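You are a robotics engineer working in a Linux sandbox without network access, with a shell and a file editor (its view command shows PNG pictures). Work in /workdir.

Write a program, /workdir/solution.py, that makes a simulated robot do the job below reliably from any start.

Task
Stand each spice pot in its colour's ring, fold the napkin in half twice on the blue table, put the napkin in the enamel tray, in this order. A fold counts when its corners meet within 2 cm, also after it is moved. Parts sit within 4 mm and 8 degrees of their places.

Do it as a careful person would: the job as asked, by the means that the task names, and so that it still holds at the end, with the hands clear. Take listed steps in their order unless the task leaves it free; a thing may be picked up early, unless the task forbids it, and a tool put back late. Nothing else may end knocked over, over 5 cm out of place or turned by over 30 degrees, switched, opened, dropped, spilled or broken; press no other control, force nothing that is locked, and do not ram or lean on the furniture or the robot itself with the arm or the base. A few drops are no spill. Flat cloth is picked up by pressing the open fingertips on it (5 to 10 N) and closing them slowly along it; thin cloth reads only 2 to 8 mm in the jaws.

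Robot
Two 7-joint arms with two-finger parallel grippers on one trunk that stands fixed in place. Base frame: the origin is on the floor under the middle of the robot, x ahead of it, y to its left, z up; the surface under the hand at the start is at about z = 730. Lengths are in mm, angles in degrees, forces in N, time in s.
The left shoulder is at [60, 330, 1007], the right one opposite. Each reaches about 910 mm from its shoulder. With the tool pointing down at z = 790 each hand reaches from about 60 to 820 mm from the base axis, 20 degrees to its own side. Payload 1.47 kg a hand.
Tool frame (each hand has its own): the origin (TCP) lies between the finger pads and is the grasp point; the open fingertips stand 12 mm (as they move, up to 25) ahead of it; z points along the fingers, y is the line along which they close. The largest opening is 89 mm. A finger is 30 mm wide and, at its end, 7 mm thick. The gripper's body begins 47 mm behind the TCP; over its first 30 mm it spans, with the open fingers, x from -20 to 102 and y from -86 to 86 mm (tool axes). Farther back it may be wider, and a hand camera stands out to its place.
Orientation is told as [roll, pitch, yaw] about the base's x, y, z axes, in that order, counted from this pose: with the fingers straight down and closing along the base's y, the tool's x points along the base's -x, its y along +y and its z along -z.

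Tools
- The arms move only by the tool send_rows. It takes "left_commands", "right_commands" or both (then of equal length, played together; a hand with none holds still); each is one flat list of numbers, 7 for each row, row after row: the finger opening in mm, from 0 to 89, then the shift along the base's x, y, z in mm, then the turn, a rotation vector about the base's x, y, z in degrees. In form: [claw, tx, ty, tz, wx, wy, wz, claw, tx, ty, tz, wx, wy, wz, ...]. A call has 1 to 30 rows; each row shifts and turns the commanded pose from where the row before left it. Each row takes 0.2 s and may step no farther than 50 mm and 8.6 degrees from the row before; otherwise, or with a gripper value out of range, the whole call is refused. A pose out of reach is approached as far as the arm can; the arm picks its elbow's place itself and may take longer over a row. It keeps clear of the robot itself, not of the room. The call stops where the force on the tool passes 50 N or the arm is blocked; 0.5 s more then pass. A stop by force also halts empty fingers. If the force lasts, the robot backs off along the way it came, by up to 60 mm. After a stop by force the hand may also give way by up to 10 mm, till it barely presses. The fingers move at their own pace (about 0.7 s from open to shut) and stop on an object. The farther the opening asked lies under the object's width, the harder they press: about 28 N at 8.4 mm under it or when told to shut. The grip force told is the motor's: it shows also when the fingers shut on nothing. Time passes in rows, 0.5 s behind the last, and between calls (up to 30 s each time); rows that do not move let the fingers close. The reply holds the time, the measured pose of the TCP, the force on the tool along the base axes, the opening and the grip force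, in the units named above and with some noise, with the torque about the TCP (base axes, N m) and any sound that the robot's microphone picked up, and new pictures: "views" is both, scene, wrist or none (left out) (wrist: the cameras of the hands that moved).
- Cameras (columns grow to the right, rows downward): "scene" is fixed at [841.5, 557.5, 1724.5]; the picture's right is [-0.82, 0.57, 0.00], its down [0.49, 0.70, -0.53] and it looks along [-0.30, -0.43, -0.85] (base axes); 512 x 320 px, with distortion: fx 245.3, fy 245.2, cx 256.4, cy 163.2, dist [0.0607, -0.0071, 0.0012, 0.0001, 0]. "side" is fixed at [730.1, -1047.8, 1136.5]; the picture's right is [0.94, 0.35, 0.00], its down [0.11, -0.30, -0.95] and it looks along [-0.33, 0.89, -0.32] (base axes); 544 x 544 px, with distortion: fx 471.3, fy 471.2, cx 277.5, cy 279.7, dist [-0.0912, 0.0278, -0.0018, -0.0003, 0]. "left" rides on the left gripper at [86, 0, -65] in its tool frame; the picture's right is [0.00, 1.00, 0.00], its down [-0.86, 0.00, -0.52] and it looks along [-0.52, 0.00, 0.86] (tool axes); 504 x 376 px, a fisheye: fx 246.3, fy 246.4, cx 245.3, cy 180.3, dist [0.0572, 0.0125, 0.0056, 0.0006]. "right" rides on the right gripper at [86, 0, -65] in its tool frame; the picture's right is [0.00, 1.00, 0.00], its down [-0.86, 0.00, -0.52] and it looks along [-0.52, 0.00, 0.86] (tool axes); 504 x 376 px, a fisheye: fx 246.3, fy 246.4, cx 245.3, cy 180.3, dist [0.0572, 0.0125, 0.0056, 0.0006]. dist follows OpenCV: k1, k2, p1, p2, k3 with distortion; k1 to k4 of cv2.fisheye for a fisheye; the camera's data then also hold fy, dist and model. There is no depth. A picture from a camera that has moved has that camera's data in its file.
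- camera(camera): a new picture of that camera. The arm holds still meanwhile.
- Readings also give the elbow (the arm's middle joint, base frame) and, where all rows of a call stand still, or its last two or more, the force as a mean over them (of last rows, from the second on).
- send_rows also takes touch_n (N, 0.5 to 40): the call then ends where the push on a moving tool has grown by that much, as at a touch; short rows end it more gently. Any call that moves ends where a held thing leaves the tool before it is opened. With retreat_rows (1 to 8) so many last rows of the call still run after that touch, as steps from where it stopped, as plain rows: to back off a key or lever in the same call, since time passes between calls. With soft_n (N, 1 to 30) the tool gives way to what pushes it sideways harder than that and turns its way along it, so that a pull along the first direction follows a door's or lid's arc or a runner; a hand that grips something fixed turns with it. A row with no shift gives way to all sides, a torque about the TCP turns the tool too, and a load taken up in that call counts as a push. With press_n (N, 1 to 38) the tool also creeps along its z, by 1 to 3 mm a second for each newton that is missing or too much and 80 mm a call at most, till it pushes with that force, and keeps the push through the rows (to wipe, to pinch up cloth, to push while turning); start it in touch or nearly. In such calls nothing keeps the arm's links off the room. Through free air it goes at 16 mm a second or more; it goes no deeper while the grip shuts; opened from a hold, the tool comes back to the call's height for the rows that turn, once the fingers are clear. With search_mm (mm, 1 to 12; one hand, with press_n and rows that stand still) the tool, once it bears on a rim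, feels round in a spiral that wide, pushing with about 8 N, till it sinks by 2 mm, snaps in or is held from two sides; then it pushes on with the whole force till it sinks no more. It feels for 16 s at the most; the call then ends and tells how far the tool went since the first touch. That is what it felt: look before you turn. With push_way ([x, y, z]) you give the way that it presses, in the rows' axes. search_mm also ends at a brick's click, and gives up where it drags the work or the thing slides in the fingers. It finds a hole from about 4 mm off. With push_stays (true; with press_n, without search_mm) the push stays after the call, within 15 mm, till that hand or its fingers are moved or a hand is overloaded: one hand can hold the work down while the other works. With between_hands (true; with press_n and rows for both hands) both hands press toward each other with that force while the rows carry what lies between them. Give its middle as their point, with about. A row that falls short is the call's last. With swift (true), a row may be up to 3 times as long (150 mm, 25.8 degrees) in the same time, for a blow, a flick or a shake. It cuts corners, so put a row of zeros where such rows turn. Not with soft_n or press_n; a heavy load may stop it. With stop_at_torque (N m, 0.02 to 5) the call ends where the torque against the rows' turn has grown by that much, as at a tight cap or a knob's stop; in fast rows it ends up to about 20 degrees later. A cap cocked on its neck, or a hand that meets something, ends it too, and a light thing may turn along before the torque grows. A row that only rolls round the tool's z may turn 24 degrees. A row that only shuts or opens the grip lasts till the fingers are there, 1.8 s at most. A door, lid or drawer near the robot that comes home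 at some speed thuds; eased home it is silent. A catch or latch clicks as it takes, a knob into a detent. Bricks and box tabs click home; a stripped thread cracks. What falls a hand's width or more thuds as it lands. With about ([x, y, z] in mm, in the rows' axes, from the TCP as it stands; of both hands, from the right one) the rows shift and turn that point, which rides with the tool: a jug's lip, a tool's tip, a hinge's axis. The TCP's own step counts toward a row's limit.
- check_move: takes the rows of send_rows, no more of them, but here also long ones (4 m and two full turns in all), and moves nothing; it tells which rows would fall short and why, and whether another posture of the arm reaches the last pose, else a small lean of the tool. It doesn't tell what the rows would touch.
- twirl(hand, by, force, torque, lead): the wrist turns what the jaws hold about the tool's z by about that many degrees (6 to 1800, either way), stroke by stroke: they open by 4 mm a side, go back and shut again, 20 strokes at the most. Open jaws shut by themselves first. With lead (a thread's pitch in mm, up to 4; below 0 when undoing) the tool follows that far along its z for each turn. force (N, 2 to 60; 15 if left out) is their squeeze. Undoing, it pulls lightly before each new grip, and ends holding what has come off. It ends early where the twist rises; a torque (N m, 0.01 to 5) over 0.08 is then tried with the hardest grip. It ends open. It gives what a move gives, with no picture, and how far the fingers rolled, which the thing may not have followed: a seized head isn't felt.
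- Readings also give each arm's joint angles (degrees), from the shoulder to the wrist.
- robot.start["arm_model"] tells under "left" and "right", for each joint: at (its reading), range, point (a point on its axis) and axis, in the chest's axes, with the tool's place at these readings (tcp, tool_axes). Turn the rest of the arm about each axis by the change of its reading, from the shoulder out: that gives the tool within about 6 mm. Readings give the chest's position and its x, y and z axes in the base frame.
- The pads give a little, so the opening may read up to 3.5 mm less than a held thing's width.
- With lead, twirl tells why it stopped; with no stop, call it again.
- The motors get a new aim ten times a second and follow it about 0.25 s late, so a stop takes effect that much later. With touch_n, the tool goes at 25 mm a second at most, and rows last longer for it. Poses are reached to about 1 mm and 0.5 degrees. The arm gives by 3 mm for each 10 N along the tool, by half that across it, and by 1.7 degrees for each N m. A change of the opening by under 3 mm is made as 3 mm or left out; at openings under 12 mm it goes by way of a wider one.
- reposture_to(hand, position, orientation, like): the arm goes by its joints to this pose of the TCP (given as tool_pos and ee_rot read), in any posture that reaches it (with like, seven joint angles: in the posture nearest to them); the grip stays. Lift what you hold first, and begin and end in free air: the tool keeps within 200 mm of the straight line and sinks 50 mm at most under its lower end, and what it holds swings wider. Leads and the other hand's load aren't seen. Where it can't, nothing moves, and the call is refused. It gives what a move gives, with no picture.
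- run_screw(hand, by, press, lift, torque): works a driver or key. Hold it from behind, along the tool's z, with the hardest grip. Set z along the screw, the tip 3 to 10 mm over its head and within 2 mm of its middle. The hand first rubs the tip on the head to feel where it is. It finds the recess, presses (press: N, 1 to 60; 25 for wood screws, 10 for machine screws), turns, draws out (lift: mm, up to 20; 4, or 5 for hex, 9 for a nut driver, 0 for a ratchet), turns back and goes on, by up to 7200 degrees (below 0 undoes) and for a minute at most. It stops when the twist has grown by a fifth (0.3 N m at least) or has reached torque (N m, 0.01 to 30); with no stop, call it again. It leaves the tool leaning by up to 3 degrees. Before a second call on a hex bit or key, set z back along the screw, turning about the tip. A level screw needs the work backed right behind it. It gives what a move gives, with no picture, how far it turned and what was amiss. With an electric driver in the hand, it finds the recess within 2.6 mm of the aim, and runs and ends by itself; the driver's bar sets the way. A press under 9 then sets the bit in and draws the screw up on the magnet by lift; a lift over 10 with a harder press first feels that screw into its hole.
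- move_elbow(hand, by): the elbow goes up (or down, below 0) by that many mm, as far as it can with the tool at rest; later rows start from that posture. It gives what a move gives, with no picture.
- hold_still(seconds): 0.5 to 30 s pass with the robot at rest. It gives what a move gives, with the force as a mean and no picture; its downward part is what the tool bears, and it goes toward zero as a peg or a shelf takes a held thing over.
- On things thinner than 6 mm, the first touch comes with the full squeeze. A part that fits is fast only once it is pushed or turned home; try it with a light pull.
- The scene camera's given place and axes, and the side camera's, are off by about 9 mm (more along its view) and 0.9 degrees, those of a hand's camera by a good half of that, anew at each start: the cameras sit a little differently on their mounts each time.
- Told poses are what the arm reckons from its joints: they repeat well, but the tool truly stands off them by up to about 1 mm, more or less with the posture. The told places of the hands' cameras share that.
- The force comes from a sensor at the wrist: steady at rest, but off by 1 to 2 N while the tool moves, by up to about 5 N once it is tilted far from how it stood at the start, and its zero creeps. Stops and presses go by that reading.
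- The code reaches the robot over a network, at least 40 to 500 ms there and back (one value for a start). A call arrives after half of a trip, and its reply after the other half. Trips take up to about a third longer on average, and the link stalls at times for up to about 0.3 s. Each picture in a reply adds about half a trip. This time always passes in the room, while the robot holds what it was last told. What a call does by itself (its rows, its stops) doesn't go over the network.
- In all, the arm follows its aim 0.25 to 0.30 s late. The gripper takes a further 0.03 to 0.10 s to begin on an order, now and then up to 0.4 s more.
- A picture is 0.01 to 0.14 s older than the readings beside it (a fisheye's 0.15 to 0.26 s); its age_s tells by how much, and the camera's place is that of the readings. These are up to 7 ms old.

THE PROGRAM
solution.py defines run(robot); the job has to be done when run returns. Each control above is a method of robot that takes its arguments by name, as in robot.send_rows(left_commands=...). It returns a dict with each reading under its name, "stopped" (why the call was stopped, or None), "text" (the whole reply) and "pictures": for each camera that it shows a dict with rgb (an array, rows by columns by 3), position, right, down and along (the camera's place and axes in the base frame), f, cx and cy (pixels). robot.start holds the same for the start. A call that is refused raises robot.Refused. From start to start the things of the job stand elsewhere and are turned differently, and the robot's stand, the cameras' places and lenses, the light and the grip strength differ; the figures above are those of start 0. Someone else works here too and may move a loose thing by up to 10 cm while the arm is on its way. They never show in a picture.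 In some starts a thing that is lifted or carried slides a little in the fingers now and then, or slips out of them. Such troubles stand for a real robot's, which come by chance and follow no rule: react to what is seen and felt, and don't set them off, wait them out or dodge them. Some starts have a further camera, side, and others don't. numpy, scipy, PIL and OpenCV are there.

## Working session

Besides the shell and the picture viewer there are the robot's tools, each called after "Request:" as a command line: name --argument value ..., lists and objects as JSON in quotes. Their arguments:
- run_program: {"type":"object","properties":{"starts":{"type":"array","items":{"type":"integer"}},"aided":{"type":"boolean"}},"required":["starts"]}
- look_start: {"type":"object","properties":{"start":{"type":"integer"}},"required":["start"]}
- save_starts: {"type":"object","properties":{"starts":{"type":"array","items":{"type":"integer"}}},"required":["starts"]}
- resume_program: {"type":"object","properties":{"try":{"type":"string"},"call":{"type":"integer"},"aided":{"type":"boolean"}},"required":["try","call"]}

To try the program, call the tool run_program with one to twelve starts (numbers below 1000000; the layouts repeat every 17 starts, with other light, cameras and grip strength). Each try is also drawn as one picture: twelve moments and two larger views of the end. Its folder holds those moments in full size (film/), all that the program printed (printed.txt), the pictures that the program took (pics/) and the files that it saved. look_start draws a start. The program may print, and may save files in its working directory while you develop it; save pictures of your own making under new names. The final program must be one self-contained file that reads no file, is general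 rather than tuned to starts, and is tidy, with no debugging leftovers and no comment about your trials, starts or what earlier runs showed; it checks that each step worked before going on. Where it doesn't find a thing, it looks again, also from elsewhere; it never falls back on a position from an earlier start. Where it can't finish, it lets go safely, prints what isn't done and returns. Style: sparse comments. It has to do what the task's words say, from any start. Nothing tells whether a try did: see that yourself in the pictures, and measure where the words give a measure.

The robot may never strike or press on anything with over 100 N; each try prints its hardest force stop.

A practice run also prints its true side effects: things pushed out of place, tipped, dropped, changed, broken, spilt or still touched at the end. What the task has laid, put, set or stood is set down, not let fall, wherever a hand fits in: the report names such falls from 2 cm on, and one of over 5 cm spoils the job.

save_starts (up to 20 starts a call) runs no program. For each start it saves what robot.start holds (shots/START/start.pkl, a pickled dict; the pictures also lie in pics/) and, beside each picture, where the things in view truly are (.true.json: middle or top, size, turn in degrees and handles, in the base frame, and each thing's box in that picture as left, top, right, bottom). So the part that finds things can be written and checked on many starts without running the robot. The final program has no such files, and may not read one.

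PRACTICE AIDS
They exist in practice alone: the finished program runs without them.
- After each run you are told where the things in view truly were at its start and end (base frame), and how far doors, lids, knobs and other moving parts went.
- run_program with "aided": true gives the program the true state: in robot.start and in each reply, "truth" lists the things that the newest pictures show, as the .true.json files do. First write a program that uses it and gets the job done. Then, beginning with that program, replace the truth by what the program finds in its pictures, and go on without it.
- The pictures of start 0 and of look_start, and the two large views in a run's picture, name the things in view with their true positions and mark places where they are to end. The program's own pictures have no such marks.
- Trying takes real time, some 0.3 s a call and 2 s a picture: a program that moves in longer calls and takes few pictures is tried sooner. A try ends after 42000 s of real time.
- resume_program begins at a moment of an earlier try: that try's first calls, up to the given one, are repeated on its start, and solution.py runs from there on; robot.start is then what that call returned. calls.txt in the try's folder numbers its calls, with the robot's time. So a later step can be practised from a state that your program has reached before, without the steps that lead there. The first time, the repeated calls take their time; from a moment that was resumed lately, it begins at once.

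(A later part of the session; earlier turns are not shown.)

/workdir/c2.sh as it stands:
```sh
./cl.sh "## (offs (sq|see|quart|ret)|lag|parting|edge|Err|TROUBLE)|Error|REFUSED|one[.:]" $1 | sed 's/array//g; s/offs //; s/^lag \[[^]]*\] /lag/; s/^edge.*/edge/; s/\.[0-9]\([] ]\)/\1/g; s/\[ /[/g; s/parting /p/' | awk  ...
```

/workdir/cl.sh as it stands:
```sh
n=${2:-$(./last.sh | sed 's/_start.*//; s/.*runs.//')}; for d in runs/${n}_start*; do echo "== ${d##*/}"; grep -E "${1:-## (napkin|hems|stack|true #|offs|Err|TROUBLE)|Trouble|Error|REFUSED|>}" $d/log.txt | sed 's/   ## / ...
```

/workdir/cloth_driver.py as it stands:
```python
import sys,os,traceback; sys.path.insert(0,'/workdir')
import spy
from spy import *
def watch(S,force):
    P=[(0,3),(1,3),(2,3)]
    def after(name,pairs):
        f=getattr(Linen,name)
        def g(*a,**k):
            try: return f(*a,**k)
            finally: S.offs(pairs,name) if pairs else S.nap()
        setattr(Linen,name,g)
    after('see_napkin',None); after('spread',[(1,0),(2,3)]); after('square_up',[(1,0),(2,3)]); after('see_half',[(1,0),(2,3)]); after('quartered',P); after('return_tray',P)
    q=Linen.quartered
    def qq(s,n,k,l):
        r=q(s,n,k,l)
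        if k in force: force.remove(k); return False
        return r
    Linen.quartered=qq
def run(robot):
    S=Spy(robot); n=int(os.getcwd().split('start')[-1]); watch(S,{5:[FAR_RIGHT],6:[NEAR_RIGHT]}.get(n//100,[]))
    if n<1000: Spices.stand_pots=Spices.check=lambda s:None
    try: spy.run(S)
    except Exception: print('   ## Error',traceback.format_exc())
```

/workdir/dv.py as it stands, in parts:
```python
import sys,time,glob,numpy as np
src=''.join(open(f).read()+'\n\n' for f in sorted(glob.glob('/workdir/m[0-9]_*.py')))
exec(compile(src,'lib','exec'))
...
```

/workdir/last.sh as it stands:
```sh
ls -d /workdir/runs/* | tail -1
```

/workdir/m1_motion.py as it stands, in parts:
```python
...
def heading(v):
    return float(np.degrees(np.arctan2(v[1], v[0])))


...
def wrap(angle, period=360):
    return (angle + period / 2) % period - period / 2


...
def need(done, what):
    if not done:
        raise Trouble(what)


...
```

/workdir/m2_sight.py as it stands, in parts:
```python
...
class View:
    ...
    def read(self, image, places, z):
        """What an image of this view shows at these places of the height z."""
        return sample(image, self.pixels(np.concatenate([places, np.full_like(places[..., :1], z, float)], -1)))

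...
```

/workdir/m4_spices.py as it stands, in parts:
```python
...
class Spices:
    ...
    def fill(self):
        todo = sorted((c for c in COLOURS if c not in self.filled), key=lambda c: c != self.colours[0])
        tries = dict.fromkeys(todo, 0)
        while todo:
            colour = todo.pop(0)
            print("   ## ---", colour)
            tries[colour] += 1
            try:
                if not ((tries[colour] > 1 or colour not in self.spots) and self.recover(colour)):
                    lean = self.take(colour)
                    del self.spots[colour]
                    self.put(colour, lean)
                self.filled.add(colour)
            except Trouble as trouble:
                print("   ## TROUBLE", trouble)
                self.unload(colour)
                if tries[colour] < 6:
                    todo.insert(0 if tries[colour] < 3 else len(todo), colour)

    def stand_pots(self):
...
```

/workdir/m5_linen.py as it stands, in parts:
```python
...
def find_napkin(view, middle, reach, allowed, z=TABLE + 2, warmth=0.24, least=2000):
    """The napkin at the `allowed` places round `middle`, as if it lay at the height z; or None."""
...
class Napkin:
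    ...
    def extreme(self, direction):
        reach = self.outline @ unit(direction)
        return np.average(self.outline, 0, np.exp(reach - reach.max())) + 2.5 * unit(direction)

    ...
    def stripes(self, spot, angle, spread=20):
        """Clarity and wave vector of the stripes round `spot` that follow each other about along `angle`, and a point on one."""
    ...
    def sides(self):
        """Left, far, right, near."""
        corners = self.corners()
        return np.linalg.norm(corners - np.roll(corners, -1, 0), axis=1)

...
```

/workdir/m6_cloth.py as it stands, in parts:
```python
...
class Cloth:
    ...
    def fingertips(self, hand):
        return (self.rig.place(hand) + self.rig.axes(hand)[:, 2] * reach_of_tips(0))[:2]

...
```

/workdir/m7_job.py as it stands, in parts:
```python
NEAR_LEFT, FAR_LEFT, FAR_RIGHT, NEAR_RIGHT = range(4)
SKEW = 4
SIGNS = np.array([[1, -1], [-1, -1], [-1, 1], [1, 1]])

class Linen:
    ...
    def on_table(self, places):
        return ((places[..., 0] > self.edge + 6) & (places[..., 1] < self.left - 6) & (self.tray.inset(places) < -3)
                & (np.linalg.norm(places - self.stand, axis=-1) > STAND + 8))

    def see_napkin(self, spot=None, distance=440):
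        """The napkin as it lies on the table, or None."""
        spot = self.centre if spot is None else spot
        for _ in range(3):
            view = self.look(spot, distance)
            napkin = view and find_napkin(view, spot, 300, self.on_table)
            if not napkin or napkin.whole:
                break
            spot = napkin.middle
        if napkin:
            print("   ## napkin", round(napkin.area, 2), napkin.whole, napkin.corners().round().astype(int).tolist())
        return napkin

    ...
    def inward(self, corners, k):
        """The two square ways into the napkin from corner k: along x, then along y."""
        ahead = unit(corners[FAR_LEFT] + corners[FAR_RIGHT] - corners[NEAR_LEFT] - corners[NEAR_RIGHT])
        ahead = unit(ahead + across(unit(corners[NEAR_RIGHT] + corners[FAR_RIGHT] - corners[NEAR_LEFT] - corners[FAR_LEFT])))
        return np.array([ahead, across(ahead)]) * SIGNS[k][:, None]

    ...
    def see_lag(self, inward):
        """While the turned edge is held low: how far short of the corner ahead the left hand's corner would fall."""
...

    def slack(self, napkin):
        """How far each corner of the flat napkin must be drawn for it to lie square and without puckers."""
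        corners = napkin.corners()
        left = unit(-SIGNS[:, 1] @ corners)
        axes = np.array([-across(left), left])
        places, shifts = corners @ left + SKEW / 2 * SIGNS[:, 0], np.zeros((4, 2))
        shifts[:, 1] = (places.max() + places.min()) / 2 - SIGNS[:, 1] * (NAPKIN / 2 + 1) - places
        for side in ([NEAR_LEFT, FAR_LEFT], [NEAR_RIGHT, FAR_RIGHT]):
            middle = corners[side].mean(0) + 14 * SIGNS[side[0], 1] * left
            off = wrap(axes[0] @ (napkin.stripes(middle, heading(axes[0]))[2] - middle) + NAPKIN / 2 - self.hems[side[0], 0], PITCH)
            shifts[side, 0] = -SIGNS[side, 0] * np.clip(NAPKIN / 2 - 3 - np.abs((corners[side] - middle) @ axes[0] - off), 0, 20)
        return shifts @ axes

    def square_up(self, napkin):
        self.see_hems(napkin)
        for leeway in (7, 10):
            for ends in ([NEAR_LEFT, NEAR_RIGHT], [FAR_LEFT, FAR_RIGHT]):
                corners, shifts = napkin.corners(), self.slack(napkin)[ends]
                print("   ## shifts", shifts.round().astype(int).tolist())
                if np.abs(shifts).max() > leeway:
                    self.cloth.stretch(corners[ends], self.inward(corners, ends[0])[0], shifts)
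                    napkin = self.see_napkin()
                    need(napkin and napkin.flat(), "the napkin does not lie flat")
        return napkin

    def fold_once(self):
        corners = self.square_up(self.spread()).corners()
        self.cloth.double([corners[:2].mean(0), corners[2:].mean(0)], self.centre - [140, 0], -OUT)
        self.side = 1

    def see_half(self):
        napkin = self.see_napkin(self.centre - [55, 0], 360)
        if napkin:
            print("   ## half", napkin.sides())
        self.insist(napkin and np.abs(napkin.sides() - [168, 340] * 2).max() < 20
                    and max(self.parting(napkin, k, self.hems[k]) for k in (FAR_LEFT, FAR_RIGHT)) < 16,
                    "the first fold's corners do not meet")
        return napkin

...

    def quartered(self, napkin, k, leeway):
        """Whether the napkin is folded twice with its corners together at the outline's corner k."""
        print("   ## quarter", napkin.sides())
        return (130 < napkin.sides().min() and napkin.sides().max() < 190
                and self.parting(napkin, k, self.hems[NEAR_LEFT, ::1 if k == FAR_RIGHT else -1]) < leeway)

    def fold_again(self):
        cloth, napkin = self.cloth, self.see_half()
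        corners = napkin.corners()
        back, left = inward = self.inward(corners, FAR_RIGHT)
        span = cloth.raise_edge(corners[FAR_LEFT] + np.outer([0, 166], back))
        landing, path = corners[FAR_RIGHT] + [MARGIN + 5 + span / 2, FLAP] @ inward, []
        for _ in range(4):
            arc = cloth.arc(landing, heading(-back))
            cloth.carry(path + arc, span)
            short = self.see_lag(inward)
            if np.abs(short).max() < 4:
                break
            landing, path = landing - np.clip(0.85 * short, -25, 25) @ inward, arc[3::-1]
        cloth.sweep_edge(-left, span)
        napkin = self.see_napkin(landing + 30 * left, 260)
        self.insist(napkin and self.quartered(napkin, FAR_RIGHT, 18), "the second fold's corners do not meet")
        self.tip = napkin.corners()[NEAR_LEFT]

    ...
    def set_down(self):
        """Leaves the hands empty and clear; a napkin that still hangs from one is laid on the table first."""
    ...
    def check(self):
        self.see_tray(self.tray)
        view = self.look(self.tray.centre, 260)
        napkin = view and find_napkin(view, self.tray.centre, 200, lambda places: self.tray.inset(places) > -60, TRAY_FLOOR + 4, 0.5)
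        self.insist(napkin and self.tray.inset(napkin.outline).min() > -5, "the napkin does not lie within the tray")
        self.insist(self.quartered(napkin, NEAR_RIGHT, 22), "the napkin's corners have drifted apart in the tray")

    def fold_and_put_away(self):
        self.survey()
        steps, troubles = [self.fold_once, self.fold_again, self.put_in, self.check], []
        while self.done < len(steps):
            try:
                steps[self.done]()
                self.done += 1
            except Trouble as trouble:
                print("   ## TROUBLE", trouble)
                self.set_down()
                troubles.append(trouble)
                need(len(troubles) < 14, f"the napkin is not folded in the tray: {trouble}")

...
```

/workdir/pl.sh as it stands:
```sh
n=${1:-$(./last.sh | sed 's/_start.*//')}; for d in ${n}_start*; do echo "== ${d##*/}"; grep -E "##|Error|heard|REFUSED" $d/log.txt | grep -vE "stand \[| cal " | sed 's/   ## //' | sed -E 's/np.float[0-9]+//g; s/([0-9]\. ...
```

```bash
cd /workdir && cp m7_job.py m7_v5.bak && python3 - <<'E'
import re
s=open('m7_job.py').read()
def sub(a,b):
    global s
    assert s.count(a)==1,(s.count(a),a)
    s=s.replace(a,b)
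def block(name,new):
    global s
    m=re.search(r'    def '+name+r'\(.*?(?=\n    def |\Z)',s,re.S); s=s[:m.start()]+new+s[m.end():]
sub('SKEW = 4\n','')
block('see_lag','''    def see_lag(self, corner, inward):
        """While the turned edge is held low: how far short of `corner` the left hand's corner would fall."""
        view, tip = self.eyes.view("left"), self.cloth.fingertips("left")
        below = find_napkin(view, tip - 50 * inward[1], 65, lambda p: self.on_table(p) & ((tip - p) @ inward[1] > 10), least=300)
        above = find_napkin(view, tip + [-30, 100] @ inward, 110, lambda p: self.on_table(p) & ((p - tip) @ inward[1] > 10), TABLE + 7, least=500)
        if below:
            corner = below.extreme(-inward.sum(0))
        short = inward @ (tip - corner) - [MARGIN - 2, FLAP - 2]
        if above:
            by_crease = 2 * ((above.outline - corner) @ inward[1]).max() - NAPKIN - 25
            rough, stripe = (short[1] + by_crease) / 2, above.stripes(tip + [8, 30] @ inward, heading(inward[1]), 10)[2]
            short[1] = rough + wrap(inward[1] @ (stripe - corner) - self.hems[NEAR_LEFT, 1] - rough, PITCH)
        print("   ## lag", corner, inward @ (tip - corner), short, bool(below), above and round(by_crease))
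        return short
''')
block('slack','''    def slack(self, napkin):
        """How far each corner of the flat napkin must be drawn for it to lie square and without puckers."""
        corners, shifts = napkin.corners(), np.zeros((4, 2))
        ahead, left = axes = self.inward(corners, NEAR_RIGHT)
        places = corners @ left
        shifts[:, 1] = (places.max() + places.min()) / 2 - SIGNS[:, 1] * (NAPKIN / 2 + 1) - places
        for side in ([NEAR_LEFT, FAR_LEFT], [NEAR_RIGHT, FAR_RIGHT]):
            middle = corners[side].mean(0) + 14 * SIGNS[side[0], 1] * left
            off = wrap(ahead @ (napkin.stripes(middle, heading(ahead))[2] - middle) + NAPKIN / 2 - self.hems[side[0], 0], PITCH)
            shifts[side, 0] = -SIGNS[side, 0] * np.clip(NAPKIN / 2 - 3 - np.abs((corners[side] - middle) @ ahead - off), 0, 20)
        return shifts @ axes
''')
sub('for leeway in (7, 10):','for leeway in (8, 13):')
sub('[corners[:2].mean(0), corners[2:].mean(0)], self.centre','[corners[:2].mean(0), corners[2:].mean(0) - 3 * OUT], self.centre')
open('m7_job.py','w').write(s)
E
./cl.sh "## (shifts|offs sq|offs spr)" 113 | tr '\n' ' ' | sed 's/==/\n==/g' | cut -c1-400;  ./cl.sh "## (shifts|offs sq|offs spr|offs see_h)" 114 | tr '\n' ' ' | sed 's/==/\n==/g' | cut -c1-400; head -30 runs/113_start34/calls.txt; ls runs/113_start34 | head; ls runs/113_start34/pics | head -5; grep -h " t[0-9]* " runs/112_start*/log.txt | awk '{print $0}' | tail -1 | cut -c1-100
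```

```text
== 113_start34 offs spread #111 [[331,-17,0],[322,0,13]] max 471 shifts [ 2.4 -2.4] shifts [11.3 -2.9] offs square_up #125 [[334,-9,0],[329,-2,7]] max 478 
== 113_start35 offs spread #111 [[317,-8,0],[325,-4,13]] max 462 shifts [ 4.3 -6.1] shifts [ 6.6 -4.3] offs square_up #111 [[317,-8,0],[325,-4,13]] max 462 
== 113_start36 offs spread #133 [[338,-4,0],[325,-13,7]] max 471 shifts [10.6 -5.6] shifts [ 1.2 -0.9] offs square_up #147 [[336,-14,0],[328,-12,7]] max 477 
== 113_start37 offs spread #133 [[331,-8,1],[327,-16,3]] max 472 shifts [ 3.1 -8.1] shifts [ 1.7 -1.5] offs square_up #147 [[332,-3,1],[340,-6,3]] max 479 
== 113_start38 offs spread #161 [[334,-19,0],[321,4,12]] max 468 shifts [ 1.9 -1.9] shifts [15.2 -6.4] offs square_up #175 [[335,-6,0],[334,1,10]] max 480 
== 113_start39 offs spread #99 [[327,-14,0],[322,6,4]] max 463 shifts [ 1.4 -1.4] shifts [ 8.9 -9. ] offs square_up #113 [[332,-12,0],[326,-3,0]] max 473 
== 113_start40 offs spread #97 [[329,-11,0],[329,5,0]] max 472 shifts [ 2.3 -2.3] shifts [11.7 -4.4] offs square_up #111 [[339,-12,0],[338,2,0]] max 479 
== 113_start41 offs spread #147 [[332,-9,0],[332,-3,12]] max 477 shifts [ 1.2 -7.3] shifts [ 6. -1.2] offs square_up #147 [[332,-9,0],[332,-3,12]] max 477 
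== 113_start42 offs spread #96 [[327,-19,0],[326,-1,13]] max 471 shifts [ 2.1 -2.1] shifts [11.4 -2.8] offs square_up #110 [[331,-11,0],[331,-3,10]] max 477 
== 113_start43 offs spread #116 [[313,-1,-1],[327,9,0]] max 459 shifts [ 4.7 -4.7] shifts [ 9.8 -7.9] offs square_up #130 [[316,2,-1],[328,3,0]] max 464 offs spread #223 [[328,-4,1],[330,-20,-3]] max 465 shifts [ 11.9 -11.7] shifts [ 3.6 -3.5] offs square_up #237 [[328,-11,1],[331,-9,-3]] max 471 
== 113_start44 offs spread #155 [[329,-12,3],[322,2,10]] max 468 shifts [ 3.4 -3.4] shifts [ 9.5 -3.6] offs square_up #169 [[336,-7,1],[328,-2,7]] max 476 
== 113_start45 offs spread #125 [[326,-8,0],[335,-9,0]] max 475 shifts [ 2.5 -7.1] shifts [ 5.8 -2.5] offs square_up #125 [[326,-8,0],[335,-9,0]] max 475 

== 114_start522 offs spread #97 [[326,-17,0],[327,1,0]] max 471 shifts [[-6,-1],[-3,-2]] shifts [[0,19],[6,1]] shifts [[-2,-2],[0,-4]] shifts [[0,10],[1,2]] offs square_up #125 [[338,5,0],[335,8,0]] max 479 offs see_half #146 [[4,-13,1],[1,-3,0]] max 345 offs spread #310 [[-325,43,-1],[-314,29,13]] max 464 shifts [[0,-7],[-9,-27]] shifts [[11,17],[0,7]] shifts [[0,-6],[-1,-21]] shifts [[3,12],[0,9
== 114_start523 offs spread #97 [[333,-11,0],[328,4,5]] max 472 shifts [[-1,-1],[-3,-6]] shifts [[0,19],[6,1]] shifts [[0,-2],[0,-9]] shifts [[-1,11],[0,2]] offs square_up #125 [[341,9,0],[336,10,3]] max 482 offs see_half #146 [[7,-15,1],[4,-11,3]] max 349 offs spread #240 [[-307,26,0],[-312,-14,20]] max 453 shifts [[-5,-3],[-19,-15]] shifts [[0,8],[0,6]] offs square_up #258 [[-320,27,0],[-324,1,1
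== 114_start524 offs spread #97 [[335,-13,0],[326,2,0]] max 472 shifts [[0,-2],[-3,-4]] shifts [[0,18],[5,2]] shifts [[0,-4],[0,-7]] shifts [[-1,12],[2,4]] offs square_up #125 [[340,7,0],[336,8,0]] max 483 offs see_half #146 [[6,-18,0],[1,-9,0]] max 350 offs spread #328 [[-331,25,0],[-311,28,-7]] max 477 shifts [[-14,-10],[-4,-17]] shifts [[5,18],[0,8]] shifts [[-3,-8],[0,-17]] shifts [[1,12],[-1,
== 114_start613 offs spread #133 [[327,-13,-7],[327,-14,2]] max 474 shifts [[-1,-6],[-2,-15]] shifts [[0,15],[0,5]] shifts [[0,-5],[-1,-14]] shifts [[-1,12],[0,4]] offs square_up #189 [[336,15,0],[336,12,3]] max 481 offs see_half #210 [[6,-19,-1],[1,-11,4]] max 348 offs spread #280 [[321,-7,0],[322,-20,2]] max 468 shifts [[-4,-2],[-8,-17]] shifts [[5,5],[4,1]] shifts [[-5,-1],[-1,-6]] shifts [[5,5
== 114_start627 offs spread #103 [[312,-1,0],[329,11,14]] max 464 shifts [[-19,1],[-2,-5]] shifts [[1,10],[5,3]] shifts [[-4,-4],[0,-8]] shifts [[0,6],[0,4]] offs square_up #135 [[331,10,0],[337,14,10]] max 478 offs see_half #156 [[7,-13,-3],[2,-5,11]] max 343 offs spread #415 [[5,211,5],[23,137,4]] max 392 offs spread #615 [[-20,202,-7],[18,161,17]] max 375 offs spread #815 [[-1,319,-5],[-24,303,
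== 114_start628 offs spread #97 [[327,-12,0],[325,8,11]] max 466 shifts [[-6,-1],[-3,-2]] shifts [[0,16],[8,1]] shifts [[-6,-3],[0,-4]] shifts [[0,10],[1,3]] offs square_up #111 [[328,2,0],[337,10,7]] max 475 offs see_half #132 [[2,-12,-1],[2,-1,7]] max 342 offs spread #244 [[-5,331,-7],[1,308,18]] max 457 shifts [[-10,3],[-1,-25]] shifts [[0,11],[2,3]] shifts [[-5,-4],[0,-9]] shifts [[0,7],[3,4]]
1 5.2 s reposture_to
2 8.6 s reposture_to
3 8.9 s camera
4 11.0 s reposture_to
5 11.1 s camera
6 13.9 s reposture_to
7 14.7 s send_rows
8 14.8 s camera
9 15.9 s send_rows
10 18.6 s reposture_to
11 19.4 s send_rows
12 19.6 s camera
13 20.6 s send_rows
14 23.4 s reposture_to
15 24.2 s send_rows
16 24.4 s camera
17 25.4 s send_rows
18 27.9 s reposture_to
19 28.0 s camera
20 30.8 s reposture_to
21 31.0 s camera
22 34.7 s reposture_to
23 37.8 s reposture_to
24 38.0 s camera
25 40.4 s reposture_to
26 40.5 s camera
27 43.7 s reposture_to
28 43.8 s camera
29 47.7 s reposture_to
30 47.8 s camera
calls.txt
film
film.png
log.txt
pics
printed.txt
shot001.pkl
shot002.pkl
shot003.pkl
shot004.pkl
000_left.json
000_left.png
000_right.json
000_right.png
000_scene.json
587 repo  3s t1207  |l [ 540  310 1024] y-180 F[0 0 0] gap87.7 g0 q[ 10   1  -8 107   0  73   2] e32
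```

```bash
cd /workdir && python3 - <<'E'
import re
s=open('m7_job.py').read()
def sub(a,b):
    global s
    assert s.count(a)==1,(s.count(a),a)
    s=s.replace(a,b)
sub('short = self.see_lag(inward)','short = self.see_lag(corners[FAR_RIGHT], inward)')
sub('for k in (FAR_LEFT, FAR_RIGHT)) < 16','for k in (FAR_LEFT, FAR_RIGHT)) < MEET')
sub('def quartered(self, napkin, k, leeway):','def quartered(self, napkin, k):')
sub('else -1]) < leeway)','else -1]) < MEET)')
sub('FAR_RIGHT, 18)','FAR_RIGHT)'); sub('NEAR_RIGHT, 22)','NEAR_RIGHT)')
sub('SIGNS = np','MEET, PATIENCE = 20, 1100\nSIGNS = np')
sub('''        steps, troubles = [self.fold_once, self.fold_again, self.put_in, self.check], []
''','''        steps, end = [self.fold_once, self.fold_again, self.put_in, self.check], self.rig.state["t"] + PATIENCE
''')
sub('''                print("   ## TROUBLE", trouble)
                self.set_down()
                troubles.append(trouble)
                need(len(troubles) < 14, f"the napkin is not folded in the tray: {trouble}")
''','''                print("Trouble:", trouble)
                self.set_down()
                need(self.rig.state["t"] < end, f"the napkin is not folded in the tray: {trouble}")
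''')
sub('''        if napkin:
            print("   ## napkin", round(napkin.area, 2), napkin.whole, napkin.corners().round().astype(int).tolist())
''','''        print("   ## napkin", napkin and (round(napkin.area, 2), napkin.whole, napkin.corners().round().astype(int).tolist()))
''')
sub('''        if napkin:
            print("   ## half", napkin.sides())
''','''        print("   ## half", napkin and napkin.sides())
''')
open('m7_job.py','w').write(s)
s=open('m4_spices.py').read()
sub('print("   ## TROUBLE", trouble)','print("Trouble:", trouble)')
open('m4_spices.py','w').write(s)
s=open('cloth_driver.py').read()
sub('def qq(s,n,k,l):','def qq(s,n,k):'); sub('q(s,n,k,l)','q(s,n,k)')
open('cloth_driver.py','w').write(s)
E
cat > build.py <<'E'
import glob,re
parts=[re.sub(r'^ *print\("   ## .*\n','',open(f).read(),flags=re.M).strip('\n') for f in sorted(glob.glob('m[0-9]_*.py'))]
open('solution.py','w').write('\n\n\n'.join(parts)+'\n')
E
sed -i 's/|Error|REFUSED|one/|Trouble|Error|REFUSED|one/' c2.sh; sed -i 's/"##|Error/"##|Trouble|Error/' pl.sh
python3 build.py && python3 -c "import solution" && wc solution.py && grep -n '##' solution.py; python3 -m pyflakes solution.py 2>&1 | head; grep -n "done\b" solution.py | head -20; cat runs/112_start1003/log.txt | tail -3 | cut -c1-200; ls runs | grep 112; cat pots_driver.py
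```

```text
 1596 10204 82121 solution.py
python3.13: No module named pyflakes
76:def need(done, what):
77:    if not done:
1268:        self.done, self.side = 0, -1
1489:        self.done *= bool(good)
1558:        while self.done < len(steps):
1560:                steps[self.done]()
1561:                self.done += 1
1573:    rig, undone = Rig(robot), []
1582:            undone.append(str(trouble))
1593:        undone.append("neither the pots nor the napkin were touched")
1596:    print("Not done: " + "; ".join(undone) if undone else "Done.")
  File "lib", line 78, in need
spy.Trouble: the napkin's corners have drifted apart in the tray

112_start1003
112_start1010
112_start1012
112_start1013
import sys,os; sys.path.insert(0,'/workdir')
from spy import *
def run(robot):
    S=Spy(robot); g=Rig(S); e=Eyes(g); sp=Spices(g,e); n=int(os.getcwd().split('start')[-1])
    if n>=300:
        rng=np.random.default_rng(n); drop=set(rng.choice(list(COLOURS),2,replace=False)); lower=sp.lower; put=sp.put
        def bad(colour,lean):
            if colour in drop:
                drop.discard(colour); p=sp.stand[:2]+rng.uniform(-60,60,2); sp.carry(p,g.bearing('right',p),lean); g.grip(['right'],50); print('   ## DROP'); raise Trouble('dropped')
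            put(colour,lean)
        sp.put=bad
    rows=g.rows
    def lim(*a,**k):
        assert S.n<520,'too long'
        return rows(*a,**k)
    g.rows=lim
    sp.stand_pots()
    e.look('right',at(sp.stand,TABLE),260,0,8)
```

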